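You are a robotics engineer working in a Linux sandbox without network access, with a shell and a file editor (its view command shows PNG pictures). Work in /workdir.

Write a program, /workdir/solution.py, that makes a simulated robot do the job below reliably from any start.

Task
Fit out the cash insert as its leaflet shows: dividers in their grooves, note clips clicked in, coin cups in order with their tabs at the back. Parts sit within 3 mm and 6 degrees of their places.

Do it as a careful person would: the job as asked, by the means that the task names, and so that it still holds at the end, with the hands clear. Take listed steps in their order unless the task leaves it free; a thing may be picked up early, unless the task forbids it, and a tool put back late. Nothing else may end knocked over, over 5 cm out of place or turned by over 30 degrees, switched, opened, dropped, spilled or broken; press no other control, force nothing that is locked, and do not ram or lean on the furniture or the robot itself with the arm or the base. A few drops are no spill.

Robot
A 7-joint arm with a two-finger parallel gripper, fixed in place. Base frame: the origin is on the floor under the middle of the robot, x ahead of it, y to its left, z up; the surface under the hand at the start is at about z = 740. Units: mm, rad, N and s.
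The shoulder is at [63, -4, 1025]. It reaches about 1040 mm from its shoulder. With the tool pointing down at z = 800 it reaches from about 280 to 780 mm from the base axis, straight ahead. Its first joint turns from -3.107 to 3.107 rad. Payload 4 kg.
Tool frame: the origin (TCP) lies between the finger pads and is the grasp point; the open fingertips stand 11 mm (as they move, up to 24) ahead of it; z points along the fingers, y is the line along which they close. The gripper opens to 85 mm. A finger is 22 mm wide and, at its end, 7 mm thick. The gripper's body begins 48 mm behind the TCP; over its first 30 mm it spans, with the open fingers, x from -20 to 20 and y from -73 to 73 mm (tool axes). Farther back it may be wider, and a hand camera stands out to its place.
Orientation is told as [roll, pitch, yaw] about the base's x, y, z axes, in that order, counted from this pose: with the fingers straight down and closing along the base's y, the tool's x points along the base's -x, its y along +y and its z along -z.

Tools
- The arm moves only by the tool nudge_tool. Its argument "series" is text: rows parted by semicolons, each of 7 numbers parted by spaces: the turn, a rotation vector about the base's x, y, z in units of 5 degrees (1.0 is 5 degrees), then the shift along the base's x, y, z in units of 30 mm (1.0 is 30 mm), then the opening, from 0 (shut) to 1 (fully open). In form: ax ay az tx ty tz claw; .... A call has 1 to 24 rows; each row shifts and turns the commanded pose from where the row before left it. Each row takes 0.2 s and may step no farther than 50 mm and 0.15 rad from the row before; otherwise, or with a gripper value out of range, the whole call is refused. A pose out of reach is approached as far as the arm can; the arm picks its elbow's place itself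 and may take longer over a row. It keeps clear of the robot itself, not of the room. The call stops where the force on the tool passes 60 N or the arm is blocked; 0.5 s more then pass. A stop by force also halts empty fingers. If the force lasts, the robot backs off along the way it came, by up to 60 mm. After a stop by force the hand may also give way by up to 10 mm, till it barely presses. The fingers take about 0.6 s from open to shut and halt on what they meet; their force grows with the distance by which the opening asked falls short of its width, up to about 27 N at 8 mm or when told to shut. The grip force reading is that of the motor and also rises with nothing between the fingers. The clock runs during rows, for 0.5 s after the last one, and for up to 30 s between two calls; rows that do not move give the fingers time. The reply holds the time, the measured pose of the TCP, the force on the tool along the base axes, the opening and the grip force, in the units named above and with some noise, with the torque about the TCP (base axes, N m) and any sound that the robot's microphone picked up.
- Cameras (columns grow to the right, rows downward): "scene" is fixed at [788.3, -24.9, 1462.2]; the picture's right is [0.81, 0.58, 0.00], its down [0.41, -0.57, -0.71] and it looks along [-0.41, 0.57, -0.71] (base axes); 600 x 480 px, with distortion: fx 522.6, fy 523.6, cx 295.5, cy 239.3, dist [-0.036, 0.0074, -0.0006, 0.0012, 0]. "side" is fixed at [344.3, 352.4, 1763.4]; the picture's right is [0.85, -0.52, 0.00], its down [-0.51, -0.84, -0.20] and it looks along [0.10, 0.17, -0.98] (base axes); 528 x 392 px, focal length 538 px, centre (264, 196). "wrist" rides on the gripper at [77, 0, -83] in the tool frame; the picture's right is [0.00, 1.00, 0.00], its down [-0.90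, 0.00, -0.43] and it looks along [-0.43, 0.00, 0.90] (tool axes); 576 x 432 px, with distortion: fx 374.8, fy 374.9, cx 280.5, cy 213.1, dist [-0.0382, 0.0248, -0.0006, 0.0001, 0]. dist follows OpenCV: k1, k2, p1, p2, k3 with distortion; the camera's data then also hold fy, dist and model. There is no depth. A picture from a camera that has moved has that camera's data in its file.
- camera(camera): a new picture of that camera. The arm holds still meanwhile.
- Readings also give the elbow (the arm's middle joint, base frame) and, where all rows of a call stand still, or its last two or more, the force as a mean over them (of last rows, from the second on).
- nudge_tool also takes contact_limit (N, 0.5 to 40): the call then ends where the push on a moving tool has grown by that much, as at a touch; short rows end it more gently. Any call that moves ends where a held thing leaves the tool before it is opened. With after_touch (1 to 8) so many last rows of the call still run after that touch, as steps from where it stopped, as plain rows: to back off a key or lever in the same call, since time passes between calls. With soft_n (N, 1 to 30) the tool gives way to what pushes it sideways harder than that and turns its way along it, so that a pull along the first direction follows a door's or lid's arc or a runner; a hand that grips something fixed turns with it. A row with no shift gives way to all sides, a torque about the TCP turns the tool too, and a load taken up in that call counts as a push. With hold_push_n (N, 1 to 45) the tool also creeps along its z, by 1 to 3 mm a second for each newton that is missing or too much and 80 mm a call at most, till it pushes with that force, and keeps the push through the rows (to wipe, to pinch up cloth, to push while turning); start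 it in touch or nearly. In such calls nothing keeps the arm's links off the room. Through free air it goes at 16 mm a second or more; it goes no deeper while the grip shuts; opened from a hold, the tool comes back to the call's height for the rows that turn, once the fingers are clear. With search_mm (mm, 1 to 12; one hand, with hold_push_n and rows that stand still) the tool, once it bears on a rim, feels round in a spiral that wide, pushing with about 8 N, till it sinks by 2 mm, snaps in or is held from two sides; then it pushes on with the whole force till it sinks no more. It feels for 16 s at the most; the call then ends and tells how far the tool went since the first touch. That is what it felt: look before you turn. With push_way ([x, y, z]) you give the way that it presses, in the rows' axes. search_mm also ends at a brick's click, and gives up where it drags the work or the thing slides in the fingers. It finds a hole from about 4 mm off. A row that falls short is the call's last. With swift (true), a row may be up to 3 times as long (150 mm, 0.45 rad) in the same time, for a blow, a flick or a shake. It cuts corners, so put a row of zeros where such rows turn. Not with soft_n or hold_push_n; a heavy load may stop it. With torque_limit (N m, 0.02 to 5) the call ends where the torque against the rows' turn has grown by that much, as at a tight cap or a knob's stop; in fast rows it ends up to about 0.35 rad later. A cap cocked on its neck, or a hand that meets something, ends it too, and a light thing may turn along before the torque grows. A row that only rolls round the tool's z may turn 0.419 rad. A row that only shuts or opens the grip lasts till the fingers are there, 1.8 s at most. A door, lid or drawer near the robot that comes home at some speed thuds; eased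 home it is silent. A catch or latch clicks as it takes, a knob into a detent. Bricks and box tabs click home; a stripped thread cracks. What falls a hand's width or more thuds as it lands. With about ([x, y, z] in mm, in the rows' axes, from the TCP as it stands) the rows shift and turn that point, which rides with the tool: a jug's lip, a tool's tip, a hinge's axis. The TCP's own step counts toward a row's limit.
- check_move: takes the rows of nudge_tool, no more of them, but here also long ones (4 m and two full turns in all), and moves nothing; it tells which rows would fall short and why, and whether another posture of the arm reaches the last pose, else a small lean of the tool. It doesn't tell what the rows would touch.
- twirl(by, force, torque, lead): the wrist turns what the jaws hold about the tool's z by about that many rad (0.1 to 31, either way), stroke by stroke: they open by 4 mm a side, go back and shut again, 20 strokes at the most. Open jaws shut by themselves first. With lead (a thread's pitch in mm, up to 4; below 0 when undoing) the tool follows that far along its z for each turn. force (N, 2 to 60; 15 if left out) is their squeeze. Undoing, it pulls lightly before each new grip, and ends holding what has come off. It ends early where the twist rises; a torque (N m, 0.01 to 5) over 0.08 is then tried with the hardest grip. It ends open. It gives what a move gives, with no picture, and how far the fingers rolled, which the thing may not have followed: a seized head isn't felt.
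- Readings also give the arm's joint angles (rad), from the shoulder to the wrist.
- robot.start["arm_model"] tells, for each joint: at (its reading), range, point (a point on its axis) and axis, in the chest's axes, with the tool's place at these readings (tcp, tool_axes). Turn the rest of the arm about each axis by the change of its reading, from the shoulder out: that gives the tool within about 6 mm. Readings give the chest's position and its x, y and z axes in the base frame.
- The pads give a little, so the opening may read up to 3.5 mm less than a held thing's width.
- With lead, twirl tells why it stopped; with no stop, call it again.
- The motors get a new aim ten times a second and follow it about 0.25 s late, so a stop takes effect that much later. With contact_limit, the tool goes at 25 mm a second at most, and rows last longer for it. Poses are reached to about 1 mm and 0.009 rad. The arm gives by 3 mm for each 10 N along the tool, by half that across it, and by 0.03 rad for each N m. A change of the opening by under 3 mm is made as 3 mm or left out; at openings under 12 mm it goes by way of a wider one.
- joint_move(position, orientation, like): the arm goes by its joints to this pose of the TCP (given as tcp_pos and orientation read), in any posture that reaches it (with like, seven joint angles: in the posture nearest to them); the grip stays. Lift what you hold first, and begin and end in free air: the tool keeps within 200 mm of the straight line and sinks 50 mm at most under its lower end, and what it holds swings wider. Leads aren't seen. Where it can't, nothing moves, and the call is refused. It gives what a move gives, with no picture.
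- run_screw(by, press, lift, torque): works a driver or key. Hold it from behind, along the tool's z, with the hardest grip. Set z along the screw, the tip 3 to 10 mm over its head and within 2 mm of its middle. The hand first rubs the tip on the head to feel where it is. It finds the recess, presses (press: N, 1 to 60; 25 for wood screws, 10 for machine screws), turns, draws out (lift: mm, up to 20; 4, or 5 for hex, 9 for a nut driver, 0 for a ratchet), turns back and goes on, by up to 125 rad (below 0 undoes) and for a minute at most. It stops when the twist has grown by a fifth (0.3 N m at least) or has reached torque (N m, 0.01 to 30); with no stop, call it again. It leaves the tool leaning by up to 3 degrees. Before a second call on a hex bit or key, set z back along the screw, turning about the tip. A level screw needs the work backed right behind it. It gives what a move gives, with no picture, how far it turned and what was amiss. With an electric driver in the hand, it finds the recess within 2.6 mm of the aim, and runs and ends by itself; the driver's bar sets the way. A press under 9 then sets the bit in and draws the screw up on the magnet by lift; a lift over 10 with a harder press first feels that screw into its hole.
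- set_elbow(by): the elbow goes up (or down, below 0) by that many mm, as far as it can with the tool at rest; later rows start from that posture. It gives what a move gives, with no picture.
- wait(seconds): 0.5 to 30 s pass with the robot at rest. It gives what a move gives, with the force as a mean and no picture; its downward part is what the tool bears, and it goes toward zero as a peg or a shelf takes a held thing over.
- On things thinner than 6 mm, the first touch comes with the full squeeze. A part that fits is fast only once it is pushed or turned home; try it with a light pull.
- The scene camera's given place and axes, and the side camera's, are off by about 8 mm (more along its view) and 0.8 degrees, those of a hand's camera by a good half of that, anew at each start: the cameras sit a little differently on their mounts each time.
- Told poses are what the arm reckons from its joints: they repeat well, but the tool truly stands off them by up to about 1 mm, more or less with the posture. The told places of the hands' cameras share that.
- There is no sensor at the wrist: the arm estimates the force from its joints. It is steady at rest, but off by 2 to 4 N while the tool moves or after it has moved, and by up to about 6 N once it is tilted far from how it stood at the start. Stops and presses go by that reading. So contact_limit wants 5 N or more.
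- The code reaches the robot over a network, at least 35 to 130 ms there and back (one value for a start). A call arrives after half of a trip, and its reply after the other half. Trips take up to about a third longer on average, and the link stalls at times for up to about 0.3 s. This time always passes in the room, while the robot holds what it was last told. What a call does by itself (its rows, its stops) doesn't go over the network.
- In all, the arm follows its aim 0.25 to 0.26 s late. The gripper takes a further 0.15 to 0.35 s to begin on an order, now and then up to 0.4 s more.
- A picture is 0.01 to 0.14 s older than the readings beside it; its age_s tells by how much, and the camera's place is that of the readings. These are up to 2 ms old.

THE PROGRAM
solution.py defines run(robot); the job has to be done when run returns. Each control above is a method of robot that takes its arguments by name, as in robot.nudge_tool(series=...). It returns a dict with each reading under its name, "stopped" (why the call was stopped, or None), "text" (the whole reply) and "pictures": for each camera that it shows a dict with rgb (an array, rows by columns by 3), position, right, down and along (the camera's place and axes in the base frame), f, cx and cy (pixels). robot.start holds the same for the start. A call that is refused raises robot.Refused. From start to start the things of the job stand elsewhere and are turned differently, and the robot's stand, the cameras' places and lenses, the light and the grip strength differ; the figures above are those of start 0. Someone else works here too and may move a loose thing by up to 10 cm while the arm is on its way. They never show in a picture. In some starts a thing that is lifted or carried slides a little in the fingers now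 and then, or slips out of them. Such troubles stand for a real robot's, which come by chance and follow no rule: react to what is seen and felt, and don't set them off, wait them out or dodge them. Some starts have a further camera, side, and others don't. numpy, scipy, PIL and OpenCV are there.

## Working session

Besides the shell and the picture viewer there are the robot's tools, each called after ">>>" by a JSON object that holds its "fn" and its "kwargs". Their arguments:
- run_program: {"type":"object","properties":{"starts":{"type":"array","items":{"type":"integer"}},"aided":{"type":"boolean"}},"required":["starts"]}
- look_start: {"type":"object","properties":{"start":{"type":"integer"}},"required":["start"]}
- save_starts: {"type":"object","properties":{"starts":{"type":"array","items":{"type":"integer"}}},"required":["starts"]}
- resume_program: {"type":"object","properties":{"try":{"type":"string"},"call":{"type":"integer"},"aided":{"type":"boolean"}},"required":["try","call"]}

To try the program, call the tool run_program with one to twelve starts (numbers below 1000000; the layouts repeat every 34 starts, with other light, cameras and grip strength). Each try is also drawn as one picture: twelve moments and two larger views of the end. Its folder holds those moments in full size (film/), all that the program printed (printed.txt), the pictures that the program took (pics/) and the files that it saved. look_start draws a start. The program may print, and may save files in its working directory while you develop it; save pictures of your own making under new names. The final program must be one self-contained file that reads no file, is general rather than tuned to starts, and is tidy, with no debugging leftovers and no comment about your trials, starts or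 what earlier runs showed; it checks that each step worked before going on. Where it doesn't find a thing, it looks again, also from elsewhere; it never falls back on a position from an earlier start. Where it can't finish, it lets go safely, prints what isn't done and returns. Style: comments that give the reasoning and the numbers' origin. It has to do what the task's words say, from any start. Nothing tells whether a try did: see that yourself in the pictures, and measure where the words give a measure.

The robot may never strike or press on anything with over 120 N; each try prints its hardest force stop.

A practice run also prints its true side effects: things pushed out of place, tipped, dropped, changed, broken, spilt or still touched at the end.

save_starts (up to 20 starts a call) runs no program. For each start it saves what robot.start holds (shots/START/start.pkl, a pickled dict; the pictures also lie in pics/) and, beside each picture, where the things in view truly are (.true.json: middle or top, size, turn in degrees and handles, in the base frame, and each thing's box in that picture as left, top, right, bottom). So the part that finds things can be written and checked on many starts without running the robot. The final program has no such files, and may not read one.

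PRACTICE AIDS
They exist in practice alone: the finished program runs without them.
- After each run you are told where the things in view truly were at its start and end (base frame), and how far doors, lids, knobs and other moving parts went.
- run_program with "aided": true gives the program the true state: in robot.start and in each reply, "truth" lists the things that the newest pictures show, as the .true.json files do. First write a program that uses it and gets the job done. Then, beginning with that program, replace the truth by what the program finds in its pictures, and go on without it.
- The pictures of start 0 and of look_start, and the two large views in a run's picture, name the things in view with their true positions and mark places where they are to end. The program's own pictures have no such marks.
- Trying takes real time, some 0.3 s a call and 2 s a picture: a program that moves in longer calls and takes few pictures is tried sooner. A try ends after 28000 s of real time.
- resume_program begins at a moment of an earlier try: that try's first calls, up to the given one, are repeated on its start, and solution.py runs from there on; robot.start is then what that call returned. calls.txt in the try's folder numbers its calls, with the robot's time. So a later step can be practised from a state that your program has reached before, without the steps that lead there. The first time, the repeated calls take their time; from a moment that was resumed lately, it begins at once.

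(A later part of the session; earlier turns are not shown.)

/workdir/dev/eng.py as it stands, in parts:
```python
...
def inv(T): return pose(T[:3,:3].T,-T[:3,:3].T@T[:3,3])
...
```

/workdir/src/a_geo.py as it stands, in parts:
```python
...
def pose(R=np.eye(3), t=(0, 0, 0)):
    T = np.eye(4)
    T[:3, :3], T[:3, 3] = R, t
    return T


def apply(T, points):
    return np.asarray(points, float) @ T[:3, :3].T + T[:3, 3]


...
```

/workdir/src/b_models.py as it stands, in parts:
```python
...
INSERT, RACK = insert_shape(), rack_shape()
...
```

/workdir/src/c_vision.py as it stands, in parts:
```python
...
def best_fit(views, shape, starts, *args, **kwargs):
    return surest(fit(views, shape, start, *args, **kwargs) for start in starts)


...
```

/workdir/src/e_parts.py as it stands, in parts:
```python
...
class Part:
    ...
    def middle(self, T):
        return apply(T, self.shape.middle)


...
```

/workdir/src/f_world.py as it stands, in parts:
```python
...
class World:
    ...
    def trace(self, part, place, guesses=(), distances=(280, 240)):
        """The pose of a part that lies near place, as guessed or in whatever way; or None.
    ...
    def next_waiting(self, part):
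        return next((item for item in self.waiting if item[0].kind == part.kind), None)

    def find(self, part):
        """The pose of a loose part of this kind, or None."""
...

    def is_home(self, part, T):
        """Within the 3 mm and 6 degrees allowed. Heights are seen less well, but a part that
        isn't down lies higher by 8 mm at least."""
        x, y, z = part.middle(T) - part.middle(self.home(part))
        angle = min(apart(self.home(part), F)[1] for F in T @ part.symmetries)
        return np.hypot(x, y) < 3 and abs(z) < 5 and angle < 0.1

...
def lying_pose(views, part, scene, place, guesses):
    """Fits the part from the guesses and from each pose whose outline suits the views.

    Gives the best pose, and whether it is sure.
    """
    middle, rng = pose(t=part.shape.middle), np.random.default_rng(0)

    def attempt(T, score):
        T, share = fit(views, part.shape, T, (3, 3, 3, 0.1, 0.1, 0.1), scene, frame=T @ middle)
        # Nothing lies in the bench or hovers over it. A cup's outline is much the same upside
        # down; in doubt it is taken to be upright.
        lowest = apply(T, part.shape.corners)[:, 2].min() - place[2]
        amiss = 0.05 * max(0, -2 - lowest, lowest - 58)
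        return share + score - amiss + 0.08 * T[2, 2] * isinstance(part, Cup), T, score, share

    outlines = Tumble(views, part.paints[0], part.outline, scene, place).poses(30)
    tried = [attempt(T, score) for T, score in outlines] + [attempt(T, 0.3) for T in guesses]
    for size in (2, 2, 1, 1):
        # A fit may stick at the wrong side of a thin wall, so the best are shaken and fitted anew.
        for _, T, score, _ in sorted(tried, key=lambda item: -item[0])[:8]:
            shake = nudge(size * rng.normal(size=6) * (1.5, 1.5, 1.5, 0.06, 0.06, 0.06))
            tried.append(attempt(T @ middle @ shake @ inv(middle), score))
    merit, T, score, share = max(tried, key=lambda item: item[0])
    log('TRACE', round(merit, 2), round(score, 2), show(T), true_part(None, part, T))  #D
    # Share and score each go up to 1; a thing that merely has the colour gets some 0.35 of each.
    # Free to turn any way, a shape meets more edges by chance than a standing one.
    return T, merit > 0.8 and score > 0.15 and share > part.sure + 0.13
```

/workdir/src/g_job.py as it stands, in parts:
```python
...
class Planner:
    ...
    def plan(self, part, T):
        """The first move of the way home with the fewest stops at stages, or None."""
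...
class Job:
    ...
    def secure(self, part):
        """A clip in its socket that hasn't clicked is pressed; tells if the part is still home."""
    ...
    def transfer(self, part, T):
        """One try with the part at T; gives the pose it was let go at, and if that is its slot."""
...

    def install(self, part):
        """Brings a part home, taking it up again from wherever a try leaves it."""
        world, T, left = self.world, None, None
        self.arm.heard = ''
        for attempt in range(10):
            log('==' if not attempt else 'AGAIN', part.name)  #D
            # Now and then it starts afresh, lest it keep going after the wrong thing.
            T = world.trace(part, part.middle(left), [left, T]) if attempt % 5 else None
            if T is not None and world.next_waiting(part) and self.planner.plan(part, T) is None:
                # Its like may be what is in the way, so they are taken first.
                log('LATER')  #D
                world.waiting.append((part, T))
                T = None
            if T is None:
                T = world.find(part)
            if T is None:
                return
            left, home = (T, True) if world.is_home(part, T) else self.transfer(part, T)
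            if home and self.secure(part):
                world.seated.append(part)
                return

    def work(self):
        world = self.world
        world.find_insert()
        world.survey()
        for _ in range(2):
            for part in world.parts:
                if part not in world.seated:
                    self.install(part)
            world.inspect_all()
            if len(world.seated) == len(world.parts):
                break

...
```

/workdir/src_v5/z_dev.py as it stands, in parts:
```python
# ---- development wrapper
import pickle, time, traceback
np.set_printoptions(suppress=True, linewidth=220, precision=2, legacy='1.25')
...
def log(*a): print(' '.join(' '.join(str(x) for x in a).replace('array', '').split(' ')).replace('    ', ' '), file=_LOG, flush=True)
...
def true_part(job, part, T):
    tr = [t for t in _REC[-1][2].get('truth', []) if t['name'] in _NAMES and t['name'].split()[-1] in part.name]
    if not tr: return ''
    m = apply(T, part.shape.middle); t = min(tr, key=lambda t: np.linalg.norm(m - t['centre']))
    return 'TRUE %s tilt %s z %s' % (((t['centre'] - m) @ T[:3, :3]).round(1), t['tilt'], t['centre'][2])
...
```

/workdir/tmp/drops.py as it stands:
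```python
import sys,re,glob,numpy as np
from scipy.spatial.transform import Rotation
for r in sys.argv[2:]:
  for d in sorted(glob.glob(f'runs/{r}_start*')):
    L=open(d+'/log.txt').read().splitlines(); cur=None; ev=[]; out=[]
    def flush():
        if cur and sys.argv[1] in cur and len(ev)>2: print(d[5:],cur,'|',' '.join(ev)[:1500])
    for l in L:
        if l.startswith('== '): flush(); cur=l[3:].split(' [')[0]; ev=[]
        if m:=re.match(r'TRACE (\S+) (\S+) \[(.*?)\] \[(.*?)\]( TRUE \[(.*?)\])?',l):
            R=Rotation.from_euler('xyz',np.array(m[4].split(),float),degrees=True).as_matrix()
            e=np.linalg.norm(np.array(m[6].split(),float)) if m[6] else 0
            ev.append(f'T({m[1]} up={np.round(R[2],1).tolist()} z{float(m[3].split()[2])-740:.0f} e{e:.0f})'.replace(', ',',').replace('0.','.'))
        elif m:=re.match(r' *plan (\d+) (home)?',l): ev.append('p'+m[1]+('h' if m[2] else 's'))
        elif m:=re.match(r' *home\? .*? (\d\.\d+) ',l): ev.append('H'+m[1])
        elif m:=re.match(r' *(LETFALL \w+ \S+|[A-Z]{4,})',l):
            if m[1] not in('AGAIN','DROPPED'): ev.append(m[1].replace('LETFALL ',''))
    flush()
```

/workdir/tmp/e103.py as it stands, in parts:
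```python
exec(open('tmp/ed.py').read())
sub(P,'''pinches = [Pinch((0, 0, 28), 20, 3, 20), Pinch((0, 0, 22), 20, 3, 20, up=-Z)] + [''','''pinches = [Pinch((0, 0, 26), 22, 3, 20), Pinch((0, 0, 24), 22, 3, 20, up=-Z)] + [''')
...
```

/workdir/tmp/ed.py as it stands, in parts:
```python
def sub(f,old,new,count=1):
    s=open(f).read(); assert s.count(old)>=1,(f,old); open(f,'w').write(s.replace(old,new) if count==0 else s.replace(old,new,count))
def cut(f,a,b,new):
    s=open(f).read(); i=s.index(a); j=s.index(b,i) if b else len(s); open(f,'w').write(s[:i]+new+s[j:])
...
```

>>> {"fn": "run_program", "kwargs": {"starts": [1,3,8,16], "aided": true}}

```text
start 1: the program ran to its end; ended at 1005 s after 441 calls; force stops 0; side effects: none; picture: runs/027_start1/film.png
truly, at the start (base frame, mm): spare cash insert middle [305.0, 511.0, 760.0], turned -42.0 degrees; note divider middle [562.0, 449.0, 769.0], turned -47.0 degrees; note divider middle [595.0, 414.0, 769.0], turned -47.0 degrees; note divider middle [628.0, 379.0, 769.0], turned -47.0 degrees; coin cup middle [48.0, 679.0, 769.0], turned -40.0 degrees; coin cup middle [178.0, 836.0, 769.0], turned -40.0 degrees; coin cup middle [176.0, 708.0, 769.0], turned -40.0 degrees; coin cup middle [110.0, 628.0, 769.0], turned -40.0 degrees; coin cup middle [115.0, 759.0, 769.0], turned -40.0 degrees; note clip middle [448.0, 359.0, 770.0], turned -47.0 degrees; note clip middle [475.0, 330.0, 770.0], turned -47.0 degrees; note clip middle [502.0, 301.0, 770.0], turned -47.0 degrees; note clip middle [529.0, 271.0, 770.0], turned -47.0 degrees; narrow parts tray middle [536.0, 360.0, 759.0], turned -47.0 degrees
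truly, at the end (base frame, mm): spare cash insert middle [305.0, 511.0, 760.0], turned -42.0 degrees; note divider middle [449.0, 520.0, 813.0], turned 48.0 degrees; note divider middle [276.0, 579.0, 771.0], turned -42.0 degrees; note divider middle [326.0, 535.0, 771.0], turned -42.0 degrees; coin cup middle [48.0, 679.0, 769.0], turned -40.0 degrees; coin cup middle [178.0, 836.0, 769.0], turned -40.0 degrees; coin cup middle [176.0, 708.0, 769.0], turned -40.0 degrees; coin cup middle [110.0, 628.0, 769.0], turned -40.0 degrees; coin cup middle [115.0, 759.0, 769.0], turned -40.0 degrees; note clip middle [448.0, 359.0, 770.0], turned -48.0 degrees; note clip middle [475.0, 329.0, 770.0], turned -47.0 degrees; note clip middle [502.0, 300.0, 770.0], turned -47.0 degrees; note clip middle [529.0, 270.0, 770.0], turned -47.0 degrees; narrow parts tray middle [145.0, 734.0, 746.0], turned -40.0 degrees; cash insert leaflet middle [589.0, 746.0, 873.0], turned -40.0 degrees; narrow parts tray middle [537.0, 359.0, 759.0], turned -47.0 degrees
solution.py:1396: UserWarning: Gimbal lock detected. Setting third angle to zero since it is not possible to uniquely determine all angles.
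  arm, move = self.arm, self.approach(part, T)
Not in place: divider 3, note clip 1, note clip 2, note clip 3, note clip 4, white coin cup, yellow coin cup, green coin cup, blue coin cup, red coin cup

start 3: the program ran to its end; ended at 194 s after 129 calls; force stops 0; side effects: none; picture: runs/027_start3/film.png
truly, at the start (base frame, mm): spare cash insert middle [390.0, 538.0, 760.0], turned -46.0 degrees; note divider middle [554.0, 402.0, 769.0], turned -37.0 degrees; note divider middle [593.0, 374.0, 769.0], turned -37.0 degrees; note divider middle [631.0, 345.0, 769.0], turned -37.0 degrees; coin cup middle [78.0, 677.0, 769.0], turned -45.0 degrees; coin cup middle [223.0, 821.0, 769.0], turned -45.0 degrees; coin cup middle [208.0, 693.0, 769.0], turned -45.0 degrees; coin cup middle [135.0, 620.0, 769.0], turned -45.0 degrees; coin cup middle [152.0, 750.0, 769.0], turned -45.0 degrees; note clip middle [457.0, 293.0, 770.0], turned -37.0 degrees; note clip middle [489.0, 269.0, 770.0], turned -37.0 degrees; note clip middle [521.0, 245.0, 770.0], turned -37.0 degrees; note clip middle [553.0, 221.0, 770.0], turned -37.0 degrees; narrow parts tray middle [545.0, 310.0, 759.0], turned -37.0 degrees
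truly, at the end (base frame, mm): spare cash insert middle [390.0, 538.0, 760.0], turned -46.0 degrees; note divider middle [365.0, 608.0, 771.0], turned -46.0 degrees; note divider middle [412.0, 560.0, 771.0], turned -46.0 degrees; note divider middle [459.0, 513.0, 771.0], turned -46.0 degrees; coin cup middle [78.0, 677.0, 769.0], turned -45.0 degrees; coin cup middle [223.0, 821.0, 769.0], turned -45.0 degrees; coin cup middle [208.0, 693.0, 769.0], turned -45.0 degrees; coin cup middle [135.0, 620.0, 769.0], turned -45.0 degrees; coin cup middle [152.0, 750.0, 769.0], turned -45.0 degrees; note clip middle [457.0, 293.0, 770.0], turned -37.0 degrees; note clip middle [489.0, 269.0, 770.0], turned -37.0 degrees; note clip middle [521.0, 245.0, 770.0], turned -37.0 degrees; note clip middle [553.0, 221.0, 770.0], turned -37.0 degrees; cash insert leaflet middle [574.0, 726.0, 873.0], turned -44.0 degrees; narrow parts tray middle [180.0, 722.0, 746.0], turned -45.0 degrees; narrow parts tray middle [544.0, 310.0, 759.0], turned -37.0 degrees
Not in place: note clip 1, note clip 2, note clip 3, note clip 4, white coin cup, yellow coin cup, green coin cup, blue coin cup, red coin cup

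start 8: the program ran to its end; ended at 937 s after 405 calls; force stops 0; side effects: none; picture: runs/027_start8/film.png
truly, at the start (base frame, mm): spare cash insert middle [364.0, 375.0, 760.0], turned -43.0 degrees; note divider middle [602.0, 303.0, 769.0], turned -40.0 degrees; note divider middle [639.0, 272.0, 769.0], turned -40.0 degrees; note divider middle [675.0, 241.0, 769.0], turned -40.0 degrees; coin cup middle [89.0, 543.0, 769.0], turned -47.0 degrees; coin cup middle [237.0, 683.0, 769.0], turned -47.0 degrees; coin cup middle [219.0, 556.0, 769.0], turned -47.0 degrees; coin cup middle [143.0, 485.0, 769.0], turned -47.0 degrees; coin cup middle [164.0, 614.0, 769.0], turned -47.0 degrees; note clip middle [499.0, 199.0, 770.0], turned -40.0 degrees; note clip middle [530.0, 173.0, 770.0], turned -40.0 degrees; note clip middle [561.0, 148.0, 770.0], turned -40.0 degrees; note clip middle [591.0, 122.0, 770.0], turned -40.0 degrees; narrow parts tray middle [587.0, 211.0, 759.0], turned -40.0 degrees; narrow parts tray middle [192.0, 585.0, 746.0], turned -47.0 degrees
truly, at the end (base frame, mm): spare cash insert middle [359.0, 382.0, 760.0], turned -41.0 degrees; note divider middle [406.0, 425.0, 747.0], turned -136.0 degrees; note divider middle [329.0, 450.0, 771.0], turned -41.0 degrees; note divider middle [379.0, 406.0, 774.0], turned -41.0 degrees; coin cup middle [89.0, 543.0, 769.0], turned -47.0 degrees; coin cup middle [237.0, 683.0, 769.0], turned -47.0 degrees; coin cup middle [219.0, 556.0, 769.0], turned -47.0 degrees; coin cup middle [143.0, 485.0, 769.0], turned -47.0 degrees; coin cup middle [164.0, 614.0, 769.0], turned -47.0 degrees; note clip middle [499.0, 199.0, 770.0], turned -40.0 degrees; note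 clip middle [530.0, 173.0, 770.0], turned -40.0 degrees; note clip middle [561.0, 147.0, 770.0], turned -40.0 degrees; note clip middle [591.0, 122.0, 770.0], turned -40.0 degrees; narrow parts tray middle [192.0, 585.0, 746.0], turned -47.0 degrees; cash insert leaflet middle [570.0, 654.0, 873.0], turned -51.0 degrees; narrow parts tray middle [587.0, 211.0, 759.0], turned -40.0 degrees
Not in place: divider 3, note clip 1, note clip 2, note clip 3, note clip 4, white coin cup, yellow coin cup, green coin cup, blue coin cup, red coin cup

start 16: the program ran to its end; ended at 624 s after 282 calls; force stops 0; side effects: none; picture: runs/027_start16/film.png
truly, at the start (base frame, mm): spare cash insert middle [484.0, 402.0, 760.0], turned -144.0 degrees; note divider middle [672.0, 291.0, 769.0], turned -43.0 degrees; note divider middle [707.0, 258.0, 769.0], turned -43.0 degrees; note divider middle [742.0, 225.0, 769.0], turned -43.0 degrees; coin cup middle [190.0, 541.0, 769.0], turned -46.0 degrees; coin cup middle [337.0, 682.0, 769.0], turned -46.0 degrees; coin cup middle [321.0, 555.0, 769.0], turned -46.0 degrees; coin cup middle [246.0, 483.0, 769.0], turned -46.0 degrees; coin cup middle [265.0, 613.0, 769.0], turned -46.0 degrees; note clip middle [564.0, 192.0, 770.0], turned -43.0 degrees; note clip middle [594.0, 165.0, 770.0], turned -43.0 degrees; note clip middle [623.0, 138.0, 770.0], turned -43.0 degrees; note clip middle [652.0, 110.0, 770.0], turned -43.0 degrees; narrow parts tray middle [653.0, 199.0, 759.0], turned -43.0 degrees
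truly, at the end (base frame, mm): spare cash insert middle [484.0, 402.0, 760.0], turned -144.0 degrees; note divider middle [630.0, 337.0, 766.0], turned -54.0 degrees; note divider middle [556.0, 415.0, 771.0], turned -144.0 degrees; note divider middle [502.0, 377.0, 771.0], turned -144.0 degrees; coin cup middle [190.0, 541.0, 769.0], turned -46.0 degrees; coin cup middle [337.0, 682.0, 769.0], turned -46.0 degrees; coin cup middle [321.0, 555.0, 769.0], turned -46.0 degrees; coin cup middle [246.0, 483.0, 769.0], turned -46.0 degrees; coin cup middle [265.0, 613.0, 769.0], turned -46.0 degrees; note clip middle [564.0, 192.0, 770.0], turned -43.0 degrees; note clip middle [594.0, 165.0, 770.0], turned -43.0 degrees; note clip middle [623.0, 137.0, 770.0], turned -43.0 degrees; note clip middle [652.0, 110.0, 770.0], turned -43.0 degrees; cash insert leaflet middle [718.0, 589.0, 873.0], turned -46.0 degrees; narrow parts tray middle [293.0, 584.0, 746.0], turned -46.0 degrees; narrow parts tray middle [653.0, 199.0, 759.0], turned -43.0 degrees
truly, parts that move: minus key slides from 0 (shut) to 3 (open) mm: -0 at the start, -0 to -0 on the way, -0 at the end; void key slides from 0 (shut) to 3 (open) mm: -0 at the start, -0 to -0 on the way, -0 at the end; drawer lock key turns from 0 (shut) to 90 (open) degrees: 0 at the start, 0 to 0 on the way, 0 at the end
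Not in place: divider 3, note clip 1, note clip 2, note clip 3, note clip 4, white coin cup, yellow coin cup, green coin cup, blue coin cup, red coin cup
```

```bash
cd /workdir && python3 tmp/drops.py divider 027 | cut -c1-900
```

```text
027_start1 divider 1 | p0h carry 0.21 T(1.27 up=[-1.0,.0,.2] z1 e1) LATER p0h H0.9
027_start1 divider 3 | T(1.25 up=[-1.0,.0,.2] z1 e2) T(1.25 up=[-1.0,.0,.2] z1 e1) SURVEY SURVEY SWEEP T(.69 up=[1.0,.2,-.2] z18 e23) T(1.3 up=[1.0,-.0,.2] z1 e1) DRAG T(1.29 up=[-1.0,.0,.0] z1 e0) DRAG T(1.3 up=[-1.0,.0,-.0] z1 e1) T(1.25 up=[1.0,-.0,-.0] z2 e1) SURVEY SURVEY SWEEP T(.6 up=[-1.0,.0,.0] z35 e93) T(1.3 up=[1.0,-.0,-.0] z1 e1) T(.44 up=[-.6,.3,-.8] z68 e328) T(.54 up=[1.0,-.0,-.1] z9 e72) T(.58 up=[-.5,.0,.8] z-2 e395) T(.38 up=[-.1,.9,-.5] z80 e213) T(.64 up=[-1.0,.0,-.1] z2 e45) T(.52 up=[-.8,-.0,.7] z2 e290) T(.54 up=[-.9,.0,.4] z4 e325) T(.51 up=[.4,.7,.6] z46 e340) H0.92 H0.92
027_start1 divider 3 | SURVEY SURVEY SWEEP T(.57 up=[-1.0,.0,.1] z30 e95) T(1.35 up=[-1.0,.0,.0] z0 e1) p13s carry 0.21 T(1.35 up=[-1.0,.0,-.0] z2 e0) DRAG T(1.29 up=[-1.0,.0,-.0] z2 e0) T(1.37 up=[-1.0,.0,-.0] z1 e0) p9s T(1.46 up=[-1.0,.3,-.0] z27 e1) DRAG T(1.33 up=[1.0,-.3,-.0] z25 e1) p3s SURVEY SURVEY SWEEP T(.9 up=[-.1,1.0,.0] z80 e9) T(.47 up=[.4,.9,.2] z64 e19) T(.4 up=[.3,-.9,.4] z57 e250) T(.84 up=[-.3,-.1,1.0] z5 e246) T(.66 up=[.8,-.0,.6] z-2 e411) T(.45 up=[.3,.9,.2] z66 e219) T(.72 up=[.5,.7,.5] z64 e262) T(.52 up=[-.8,-.0,.7] z1 e270) T(.39 up=[-.5,.2,.9] z16 e381) T(.53 up=[.9,-.0,.5] z4 e383) H0.92 H0.92
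027_start16 divider 1 | p0h carry 0.28 T(1.17 up=[.6,.1,.8] z6 e0) T(1.15 up=[-.6,-.1,.8] z6 e0) p0h H0.89
027_start16 divider 2 | p0h early 65 T(1.18 up=[-.1,.0,1.0] z4 e0) p0h H0.86
027_start16 divider 3 | SURVEY SURVEY SWEEP T(.89 up=[.6,.1,.8] z6 e1) T(1.24 up=[-.6,-.1,.8] z6 e1) T(.58 up=[.3,-.1,1.0] z9 e235) T(.41 up=[.5,.5,.7] z35 e284) T(.45 up=[.8,.5,.5] z42 e302) T(.45 up=[-.5,.7,.5] z68 e193) T(-.46 up=[.4,.8,.5] z33 e45) T(.43 up=[-.4,-.9,.1] z80 e284) T(.61 up=[-.9,.4,.3] z39 e423) T(.52 up=[-.9,-.1,-.5] z62 e398) H0.85 H0.87
027_start16 divider 3 | SURVEY SURVEY SWEEP T(.58 up=[-.2,-.6,.8] z68 e147) T(1.26 up=[.6,.1,.8] z6 e1) T(.57 up=[.2,.1,-1.0] z68 e238) T(.45 up=[-.7,.4,-.5] z47 e221) T(.31 up=[.7,.6,.4] z49 e306) T(.44 up=[.0,-.7,-.7] z105 e204) T(-.29 up=[.1,1.0,.1] z51 e53) T(.48 up=[-.4,-.9,.0] z81 e288) T(.6 up=[.5,.3,-.8] z58 e328) T(.59 up=[.9,-.5,.1] z62 e399) H0.86 H0.87
027_start3 divider 2 | p0h early 49 T(1.31 up=[.1,.0,1.0] z4 e0) p0h H0.91
027_start3 divider 3 | p0h H0.91 H0.94 H0.92 H0.95 H0.91 H0.91 H0.94
027_start8 divider 1 | p0h carry 0.51 T(1.34 up=[-1.0,-.3,-.0] z25 e1) p2s T(.97 up=[.1,1.0,.0] z73 e1) T(.82 up=[.1,1.0,.0] z73 e0) p0h REFIND H0.87
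027_start8 divider 3 | SURVEY SURVEY SWEEP T(1.19 up=[1.0,.0,-.0] z7 e0) DRAG T(1.22 up=[1.0,.0,-.0] z6 e2) DRAG T(1.19 up=[1.0,.0,-.0] z7 e0) DRAG T(1.16 up=[1.0,.0,-.0] z6 e1) DRAG T(1.17 up=[-1.0,.0,-.0] z5 e3) DRAG SURVEY SURVEY SWEEP T(1.22 up=[-1.0,.0,-.0] z7 e1) DRAG T(1.2 up=[-1.0,.1,-.0] z4 e3) DRAG T(1.2 up=[1.0,.0,-.0] z6 e2) DRAG T(1.18 up=[1.0,.0,-.0] z6 e2) DRAG T(1.2 up=[-1.0,-.0,-.0] z7 e1) DRAG H0.89 H0.87
027_start8 divider 3 | SURVEY SURVEY SWEEP T(1.21 up=[1.0,-.1,-.0] z4 e3) DRAG T(1.25 up=[-1.0,.0,-.0] z5 e2) DRAG T(1.24 up=[1.0,.0,-.0] z6 e1) DRAG T(1.23 up=[-1.0,-.0,-.0] z7 e1) DRAG T(1.24 up=[-1.0,.0,-.0] z5 e2) DRAG SURVEY SURVEY T(.59 up=[.1,-.0,1.0] z2 e278) T(.6 up=[.1,-.0,1.0] z6 e287) SWEEP T(1.21 up=[1.0,.0,-.0] z8 e0) DRAG T(1.23 up=[-1.0,.0,-.0] z4 e3) DRAG T(1.21 up=[-1.0,.0,-.0] z7 e1) DRAG T(1.23 up=[-1.0,.0,-.0] z6 e2) DRAG T(1.21 up=[-1.0,.0,-.0] z6 e2) DRAG H0.91 H0.87
```

```bash
cd /workdir && awk '/== divider 1/,/== divider 3/' runs/027_start8/log.txt | grep -v -E "sight|pic$" | cut -c1-190 | sed -n '22,90p' | sed 's/stopped in row.*/STOP/'
```

```text
   #40 t79 [394.1, 420.1, 934.8] F [0.4, 1.9, 0.5] w 85.2 0.1   
TRACE 1.34 0.54 [456.3 344.3 765.2] [-90.1  74.1  46.3] TRUE [ 0.3 -0.1 -1. ] tilt 90 z 765.0
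  plan 2 [ 58.2 101.9  73.1] [ 90.   -6.3 -90. ] tilts [0.57 0.61]
   #42 t90 [439.9, 362.9, 824.5] F [-0.1, -0.7, -1.1] w 61.9 0.1   
  approach [456.4 344.1 765.2] [  89.9  -74.3 -133.7] 0.73 [ 0.   -0.07 -0.2 ] TRUE [-0.3  0.1 -0.8] tilt 90 z 765.0
   #44 t91 [439.6, 363.6, 816.4] F [-1.7, -1.5, 1.3] w 61.9 0.0   
   #45 t93 [440.3, 363.6, 779.6] F [0.6, -0.9, 0.8] w 61.9 0.1 {'contact_limit': 10}  
   #46 t95 [440.4, 363.7, 780.1] F [0.6, -0.9, 0.7] w 49.9 42.2   
   #48 t96 [440.8, 363.5, 804.7] F [0.0, 0.5, -1.3] w 49.9 43.2   
   #49 t98 [440.3, 363.1, 894.3] F [-0.5, 0.2, -2.1] w 49.9 43.1   
   #50 t101 [449.4, 417.3, 894.3] F [0.2, -0.9, 1.2] w 49.9 43.2   
  insert 0.75 [-0.64  0.07 -0.05]
   #52 t102 [449.5, 417.5, 906.5] F [0.0, 0.3, -1.3] w 49.9 42.6 {'contact_limit': 10}  
   #53 t103 [449.7, 417.5, 906.1] F [-0.1, 0.6, -1.0] w 49.9 42.7   
  insert 0.82 [ 0.58 -0.18 -0.18]
   #55 t104 [442.8, 410.9, 902.5] F [-0.1, 0.9, 2.0] w 49.9 42.6   
   #56 t108 [445.0, 410.8, 825.7] F [-0.6, -0.4, 2.8] w 49.9 42.6 {'contact_limit': 10}  
   #57 t109 [448.6, 417.3, 825.6] F [-1.2, 0.0, 0.3] w 49.9 43.1 {'contact_limit': 10}  
   #58 t111 [449.3, 416.7, 821.2] F [-0.6, 0.0, 2.1] w 49.9 42.6 {'contact_limit': 7} STOP
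   #59 t112 [449.2, 416.9, 821.1] F [-0.6, 0.3, 1.9] w 61.7 0.1   
   #60 t113 [448.8, 417.3, 850.8] F [0.0, 0.5, 0.4] w 61.7 0.0   
   #61 t114 [449.2, 417.4, 901.9] F [-0.7, 0.1, 0.6] w 61.7 0.0   
AGAIN divider 1
   #62 t116 [513.2, 409.3, 924.7] F [-0.9, 0.5, -1.1] w 85.2 0.1   
   #64 t118 [437.7, 480.4, 925.3] F [-1.0, 0.5, 0.0] w 85.2 0.1   
   #66 t121 [456.7, 434.7, 935.2] F [-0.5, 1.5, 0.3] w 85.2 0.1   
TRACE 0.97 0.3 [475.7 408.4 812.8] [  89.9   -7.7 -133.1] TRUE [-0.7  0.2 -0.1] tilt 90 z 813.0
   #68 t128 [496.1, 408.8, 889.4] F [-0.4, 0.8, 1.0] w 85.2 0.0   
   #70 t131 [436.5, 461.8, 889.8] F [-1.0, -0.4, 1.3] w 85.2 0.1   
   #72 t133 [457.1, 424.3, 896.3] F [0.2, 0.9, 0.1] w 85.2 0.0   
TRACE 0.82 0.3 [476.1 409.1 812.7] [  89.8   -7.  -133. ] TRUE [ 0.   0.2 -0.3] tilt 90 z 813.0
   #74 t142 [676.2, 239.1, 915.4] F [-0.3, -0.7, 0.1] w 85.2 0.0   
   #76 t144 [636.0, 322.4, 916.5] F [-0.8, -0.8, 0.7] w 85.2 0.0   
  plan 0 home tilts [0.1 0.1]
   #78 t148 [638.4, 271.5, 818.6] F [0.2, 0.3, 1.1] w 19.9 0.0   
  approach [638.4 271.9 744. ] [  0.   -0.  -39.9] 0.76 [ 0.06 -0.43 -0.02] TRUE [0.4 0.5 0. ] tilt 0 z 769.0
   #80 t149 [638.3, 272.0, 808.7] F [-0.9, 0.6, 1.0] w 19.9 0.1   
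   #81 t151 [638.1, 271.1, 772.6] F [0.3, 1.3, 1.8] w 19.9 0.1 {'contact_limit': 10}  
   #82 t152 [637.9, 271.3, 772.8] F [0.0, 1.1, 1.0] w 2.9 38.1   
   #84 t153 [638.5, 271.2, 798.1] F [-0.1, 0.9, -1.4] w 2.9 37.5   
   #85 t155 [638.3, 271.5, 870.2] F [0.8, 1.3, -0.2] w 2.9 36.7   
   #86 t158 [335.5, 442.5, 871.4] F [-0.4, -1.0, -1.7] w 2.9 37.1   
  insert 0.39 [ 0.09  1.9  -0.11]
   #88 t159 [336.1, 442.7, 921.8] F [0.4, 1.2, -1.4] w 2.9 37.8   
   #89 t161 [344.0, 349.1, 1061.3] F [0.1, 1.8, -0.1] w 2.9 37.3   
  REFIND 0.86 0.86 [-9.1  1.7  0.1] [-0.  -0.   2.6]
  insert 0.86 [ 0. 0.   -0.07]
   #91 t164 [328.5, 449.0, 883.7] F [0.3, -0.8, 1.1] w 2.9 37.0   
  insert 0.83 [ 0.43 -0.02  0.01]
   #93 t166 [327.7, 448.1, 860.1] F [-0.8, 0.2, 1.2] w 2.9 37.8 {'contact_limit': 10}  
   #94 t167 [327.9, 448.0, 861.0] F [-0.7, 0.2, 1.4] w 2.9 37.6   
  insert 0.73 [-0.3  -0.06  0.01]
   #96 t168 [330.2, 445.0, 851.7] F [-1.0, 0.3, 1.7] w 2.9 37.0   
   #97 t172 [329.8, 442.8, 800.7] F [0.6, -0.5, 3.3] w 2.9 37.8 {'contact_limit': 10} STOP
  slide -0.4 TRUE [ 0.  -0.4 -0.2] tilt 0 z 797.0
   #98 t173 [326.8, 447.3, 803.8] F [1.3, -0.9, 0.4] w 2.9 37.5   
   #99 t174 [328.3, 448.9, 803.9] F [0.2, -0.3, -0.8] w 2.9 37.8 {'contact_limit': 10}  
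   #100 t175 [328.5, 449.2, 795.4] F [0.3, -0.4, 0.9] w 2.9 37.4 {'contact_limit': 10}  
   #101 t176 [328.3, 449.3, 793.3] F [-0.9, -0.1, 2.0] w 2.9 36.9 {'contact_limit': 10}  
   #102 t178 [328.2, 449.1, 775.0] F [-0.7, -0.1, 1.9] w 2.9 37.1 {'contact_limit': 10} STOP
   #103 t180 [328.2, 449.1, 774.9] F [-0.5, 0.3, 1.0] w 19.9 0.0   
   #104 t181 [328.1, 448.9, 804.9] F [-1.1, 0.8, -1.4] w 19.9 0.1   
   #105 t182 [327.9, 448.6, 854.9] F [-0.1, 1.1, -1.5] w 19.9 0.1   
   #106 t184 [370.0, 439.9, 900.4] F [-0.7, 0.4, 0.3] w 85.2 0.1   
   #108 t186 [300.0, 480.6, 900.1] F [0.0, -0.5, 1.3] w 85.2 0.1   
  insert 0.84 [ 0.3  -0.15 -0.34]
  home? divider 1 0.87 [-0.9  0.4 -0.2] [ 0.1  0.6 -0.2] TRUE [0.2 0.7 0.6] tilt 0 z 771.0
== divider 2
   #110 t189 [710.7, 205.8, 916.5] F [-0.5, 0.4, 0.4] w 85.2 0.1   
```

View /workdir/runs/027_start8/film.png

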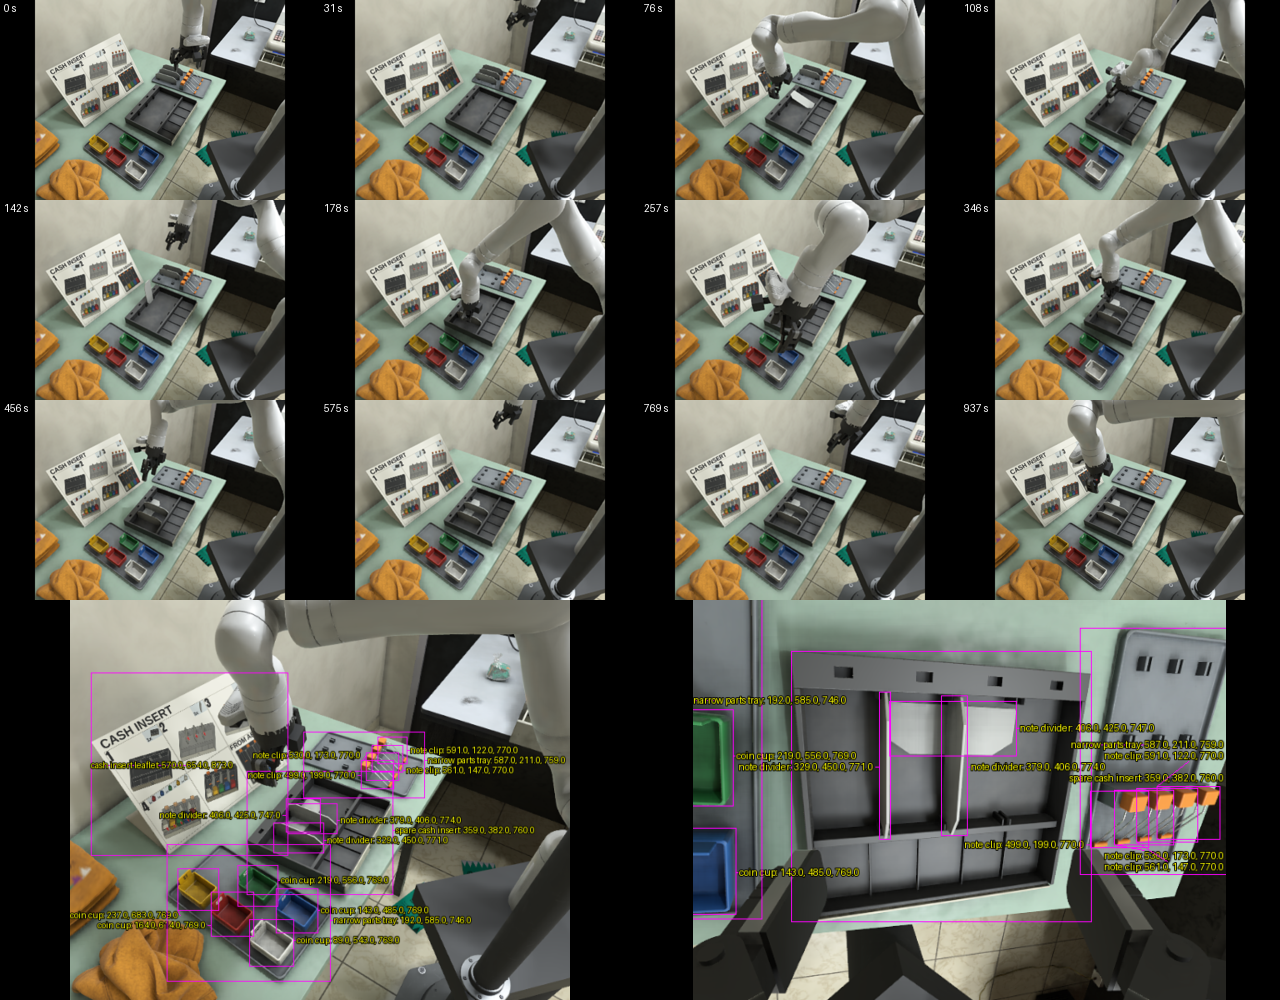

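```bash
cd /workdir && cat > tmp/e104.py <<'EOF'
exec(open('tmp/ed.py').read())
sub(W,''' for T, score in outlines] + [attempt(T, 0.3) for T in guesses]
''',''' for T, score in outlines]
''')
sub(W,'''    """Fits the part from the guesses and from each pose whose outline suits the views.
''','''    """Fits the part from each pose whose outline suits the views, and else from the guesses.
''')
sub(W,'''    return T, merit > 0.8 and score > 0.15 and share > part.sure + 0.13''','''    if merit > 1.1 or merit > 0.8 and score > 0.15 and share > part.sure + 0.13:
        return T, True
    guess, share = best_fit(views, part.shape, guesses, spread, scene)
    log('  guess', round(share, 2), guesses and true_part(None, part, guess))  #D
    return (guess, True) if share > 0.5 else (T, False)''')
sub(W,'''    middle, rng = pose(t=part.shape.middle), np.random.default_rng(0)
''','''    middle, rng = pose(t=part.shape.middle), np.random.default_rng(0)
    spread = (3, 3, 3, 0.1, 0.1, 0.1)
''')
sub(W,'''T, (3, 3, 3, 0.1, 0.1, 0.1), scene, frame=T @ middle)''','''T, spread, scene, frame=T @ middle)''')
sub(W,'''    def is_home(self, part, T):''','''    def in_insert(self, part, T):
        place = apply(inv(self.insert), part.middle(T))
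        return (np.abs(place[:2]) < INSERT.high[:2]).all()

    def is_home(self, part, T):''')
cut(J,'''    def install(self, part):''','''    def work(self):''','''    def install(self, part):
        """Brings a part home, taking it up again from wherever a try leaves it."""
        world, guesses, misses = self.world, [], 0
        self.arm.heard = ''
        for attempt in range(12):
            log('==' if not attempt else 'AGAIN', part.name)  #D
            T = world.trace(part, part.middle(guesses[0]), guesses) if guesses else None
            if (T is not None and world.next_waiting(part) and not world.in_insert(part, T)
                    and self.planner.plan(part, T) is None):
                # Its like may be what is in the way, so they are taken first.
                log('LATER')  #D
                world.waiting.append((part, T))
                T = None
            if T is None:
                T = world.find(part)
            if T is None:
                return
            left, home = (T, True) if world.is_home(part, T) else self.transfer(part, T)
            if home and self.secure(part):
                world.seated.append(part)
                return
            # After some misses in a row it starts afresh, lest it keep going after the wrong thing.
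            misses = (misses + 1) % 5 if left is T else 1
            guesses = [left, T] if misses else []

''')
EOF
python3 tmp/e104.py && sed -i 's/^import pickle, time, traceback/import pickle, time, traceback, warnings; warnings.simplefilter("ignore")/' src/z_dev.py && python3 mk.py DROP=0.6 EARLY=0.1 "KINDS='divider'" "SKIP='clip cup'" && cat >> tmp/drops.py <<'EOF'
EOF
sed -i "s/        elif m:=re.match(r' \*plan/        elif m:=re.match(r' *guess (0\\\\.[1-9]\\\\S*)',l): ev.append('G'+m[1])\n        elif m:=re.match(r' *plan/" tmp/drops.py; grep -n guess tmp/drops.py
```

```text
14:        elif m:=re.match(r' *guess (0\.[1-9]\S*)',l): ev.append('G'+m[1])
```

>>> {"fn": "run_program", "kwargs": {"starts": [1,8,16,22], "aided": true}}

```text
start 1: the program ran to its end; ended at 1116 s after 482 calls; force stops 0; side effects: none; picture: runs/028_start1/film.png
truly, at the start (base frame, mm): spare cash insert middle [305.0, 511.0, 760.0], turned -42.0 degrees; note divider middle [562.0, 449.0, 769.0], turned -47.0 degrees; note divider middle [595.0, 414.0, 769.0], turned -47.0 degrees; note divider middle [628.0, 379.0, 769.0], turned -47.0 degrees; coin cup middle [48.0, 679.0, 769.0], turned -40.0 degrees; coin cup middle [178.0, 836.0, 769.0], turned -40.0 degrees; coin cup middle [176.0, 708.0, 769.0], turned -40.0 degrees; coin cup middle [110.0, 628.0, 769.0], turned -40.0 degrees; coin cup middle [115.0, 759.0, 769.0], turned -40.0 degrees; note clip middle [448.0, 359.0, 770.0], turned -47.0 degrees; note clip middle [475.0, 330.0, 770.0], turned -47.0 degrees; note clip middle [502.0, 301.0, 770.0], turned -47.0 degrees; note clip middle [529.0, 271.0, 770.0], turned -47.0 degrees; narrow parts tray middle [536.0, 360.0, 759.0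], turned -47.0 degrees
truly, at the end (base frame, mm): spare cash insert middle [305.0, 511.0, 760.0], turned -42.0 degrees; note divider middle [277.0, 580.0, 771.0], turned -42.0 degrees; note divider middle [326.0, 534.0, 771.0], turned 138.0 degrees; note divider middle [603.0, 579.0, 741.0], turned 107.0 degrees; coin cup middle [48.0, 679.0, 769.0], turned -40.0 degrees; coin cup middle [178.0, 836.0, 769.0], turned -40.0 degrees; coin cup middle [176.0, 708.0, 769.0], turned -40.0 degrees; coin cup middle [110.0, 628.0, 769.0], turned -40.0 degrees; coin cup middle [115.0, 759.0, 769.0], turned -40.0 degrees; note clip middle [459.0, 352.0, 770.0], turned -49.0 degrees; note clip middle [485.0, 323.0, 770.0], turned -49.0 degrees; note clip middle [511.0, 293.0, 770.0], turned -49.0 degrees; note clip middle [538.0, 263.0, 770.0], turned -49.0 degrees; narrow parts tray middle [145.0, 734.0, 746.0], turned -40.0 degrees; cash insert leaflet middle [604.0, 787.0, 873.0], turned -39.0 degrees; narrow parts tray middle [548.0, 351.0, 759.0], turned -49.0 degrees
Not in place: divider 3, note clip 1, note clip 2, note clip 3, note clip 4, white coin cup, yellow coin cup, green coin cup, blue coin cup, red coin cup

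start 8: the program ran to its end; ended at 913 s after 485 calls; force stops 0; side effects: none; picture: runs/028_start8/film.png
truly, at the start (base frame, mm): spare cash insert middle [364.0, 375.0, 760.0], turned -43.0 degrees; note divider middle [602.0, 303.0, 769.0], turned -40.0 degrees; note divider middle [639.0, 272.0, 769.0], turned -40.0 degrees; note divider middle [675.0, 241.0, 769.0], turned -40.0 degrees; coin cup middle [89.0, 543.0, 769.0], turned -47.0 degrees; coin cup middle [237.0, 683.0, 769.0], turned -47.0 degrees; coin cup middle [219.0, 556.0, 769.0], turned -47.0 degrees; coin cup middle [143.0, 485.0, 769.0], turned -47.0 degrees; coin cup middle [164.0, 614.0, 769.0], turned -47.0 degrees; note clip middle [499.0, 199.0, 770.0], turned -40.0 degrees; note clip middle [530.0, 173.0, 770.0], turned -40.0 degrees; note clip middle [561.0, 148.0, 770.0], turned -40.0 degrees; note clip middle [591.0, 122.0, 770.0], turned -40.0 degrees; narrow parts tray middle [587.0, 211.0, 759.0], turned -40.0 degrees; narrow parts tray middle [192.0, 585.0, 746.0], turned -47.0 degrees
truly, at the end (base frame, mm): spare cash insert middle [364.0, 375.0, 760.0], turned -43.0 degrees; note divider middle [337.0, 443.0, 771.0], turned -43.0 degrees; note divider middle [434.0, 352.0, 771.0], turned -43.0 degrees; note divider middle [386.0, 398.0, 771.0], turned -43.0 degrees; coin cup middle [89.0, 543.0, 769.0], turned -47.0 degrees; coin cup middle [237.0, 683.0, 769.0], turned -47.0 degrees; coin cup middle [219.0, 556.0, 769.0], turned -47.0 degrees; coin cup middle [143.0, 485.0, 769.0], turned -47.0 degrees; coin cup middle [164.0, 614.0, 769.0], turned -47.0 degrees; note clip middle [499.0, 199.0, 770.0], turned -40.0 degrees; note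 clip middle [530.0, 173.0, 770.0], turned -40.0 degrees; note clip middle [561.0, 147.0, 770.0], turned -40.0 degrees; note clip middle [591.0, 122.0, 770.0], turned -40.0 degrees; narrow parts tray middle [192.0, 585.0, 746.0], turned -47.0 degrees; cash insert leaflet middle [572.0, 654.0, 873.0], turned -51.0 degrees; narrow parts tray middle [587.0, 210.0, 759.0], turned -40.0 degrees
Not in place: note clip 1, note clip 2, note clip 3, note clip 4, white coin cup, yellow coin cup, green coin cup, blue coin cup, red coin cup

start 16: the program ran to its end; ended at 1997 s after 782 calls; force stops 0; side effects: cash tray b tipped; cash tray b on the floor; cash divider on the floor; cash divider on the floor; cash clip on the floor; cash clip on the floor; picture: runs/028_start16/film.png
truly, at the start (base frame, mm): spare cash insert middle [484.0, 402.0, 760.0], turned -144.0 degrees; note divider middle [672.0, 291.0, 769.0], turned -43.0 degrees; note divider middle [707.0, 258.0, 769.0], turned -43.0 degrees; note divider middle [742.0, 225.0, 769.0], turned -43.0 degrees; coin cup middle [190.0, 541.0, 769.0], turned -46.0 degrees; coin cup middle [337.0, 682.0, 769.0], turned -46.0 degrees; coin cup middle [321.0, 555.0, 769.0], turned -46.0 degrees; coin cup middle [246.0, 483.0, 769.0], turned -46.0 degrees; coin cup middle [265.0, 613.0, 769.0], turned -46.0 degrees; note clip middle [564.0, 192.0, 770.0], turned -43.0 degrees; note clip middle [594.0, 165.0, 770.0], turned -43.0 degrees; note clip middle [623.0, 138.0, 770.0], turned -43.0 degrees; note clip middle [652.0, 110.0, 770.0], turned -43.0 degrees; narrow parts tray middle [653.0, 199.0, 759.0], turned -43.0 degrees
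truly, at the end (base frame, mm): spare cash insert middle [484.0, 402.0, 760.0], turned -144.0 degrees; note divider middle [192.0, 229.0, 1.0], turned -29.0 degrees; note divider middle [556.0, 416.0, 771.0], turned -144.0 degrees; note divider middle [960.0, 64.0, 1.0], turned 38.0 degrees; coin cup middle [190.0, 541.0, 769.0], turned -46.0 degrees; coin cup middle [337.0, 682.0, 769.0], turned -46.0 degrees; coin cup middle [321.0, 555.0, 769.0], turned -46.0 degrees; coin cup middle [246.0, 483.0, 769.0], turned -46.0 degrees; coin cup middle [265.0, 613.0, 769.0], turned -46.0 degrees; note clip middle [802.0, -17.0, 12.0], turned -137.0 degrees; note clip middle [901.0, -29.0, 18.0], turned -18.0 degrees; note clip middle [912.0, -61.0, 12.0], turned 91.0 degrees; note clip middle [800.0, 160.0, 10.0], turned 134.0 degrees; cash insert leaflet middle [718.0, 589.0, 873.0], turned -46.0 degrees; narrow parts tray middle [293.0, 584.0, 746.0], turned -46.0 degrees
truly, parts that move: minus key slides from 0 (shut) to 3 (open) mm: -0 at the start, -0 to -0 on the way, -0 at the end; void key slides from 0 (shut) to 3 (open) mm: -0 at the start, -0 to -0 on the way, -0 at the end; escape key slides from 0 (shut) to 3 (open) mm: -0 at the start, -0 to -0 on the way, -0 at the end; drawer lock key turns from 0 (shut) to 90 (open) degrees: 0 at the start, 0 to 0 on the way, 0 at the end
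Not in place: divider 2, divider 3, note clip 1, note clip 2, note clip 3, note clip 4, white coin cup, yellow coin cup, green coin cup, blue coin cup, red coin cup

start 22: the program ran to its end; ended at 199 s after 116 calls; force stops 0; side effects: none; picture: runs/028_start22/film.png
truly, at the start (base frame, mm): spare cash insert middle [414.0, 353.0, 760.0], turned 53.0 degrees; note divider middle [608.0, 235.0, 769.0], turned -41.0 degrees; note divider middle [644.0, 204.0, 769.0], turned -41.0 degrees; note divider middle [680.0, 172.0, 769.0], turned -41.0 degrees; coin cup middle [91.0, 441.0, 769.0], turned -44.0 degrees; coin cup middle [233.0, 587.0, 769.0], turned -44.0 degrees; coin cup middle [221.0, 460.0, 769.0], turned -44.0 degrees; coin cup middle [148.0, 385.0, 769.0], turned -44.0 degrees; coin cup middle [163.0, 516.0, 769.0], turned -44.0 degrees; note clip middle [504.0, 133.0, 770.0], turned -41.0 degrees; note clip middle [534.0, 107.0, 770.0], turned -41.0 degrees; note clip middle [564.0, 81.0, 770.0], turned -41.0 degrees; note clip middle [594.0, 54.0, 770.0], turned -41.0 degrees; narrow parts tray middle [592.0, 143.0, 759.0], turned -41.0 degrees; narrow parts tray middle [192.0, 488.0, 746.0], turned -44.0 degrees
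truly, at the end (base frame, mm): spare cash insert middle [414.0, 353.0, 760.0], turned 53.0 degrees; note divider middle [349.0, 320.0, 771.0], turned 53.0 degrees; note divider middle [389.0, 373.0, 771.0], turned 53.0 degrees; note divider middle [429.0, 426.0, 771.0], turned 53.0 degrees; coin cup middle [91.0, 441.0, 769.0], turned -44.0 degrees; coin cup middle [233.0, 587.0, 769.0], turned -44.0 degrees; coin cup middle [221.0, 460.0, 769.0], turned -44.0 degrees; coin cup middle [148.0, 385.0, 769.0], turned -44.0 degrees; coin cup middle [163.0, 516.0, 769.0], turned -44.0 degrees; note clip middle [504.0, 133.0, 770.0], turned -41.0 degrees; note clip middle [534.0, 107.0, 770.0], turned -41.0 degrees; note clip middle [564.0, 81.0, 770.0], turned -41.0 degrees; note clip middle [594.0, 55.0, 770.0], turned -41.0 degrees; cash insert leaflet middle [660.0, 557.0, 873.0], turned -44.0 degrees; narrow parts tray middle [192.0, 488.0, 746.0], turned -44.0 degrees; narrow parts tray middle [592.0, 144.0, 759.0], turned -41.0 degrees
Not in place: note clip 1, note clip 2, note clip 3, note clip 4, white coin cup, yellow coin cup, green coin cup, blue coin cup, red coin cup
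```

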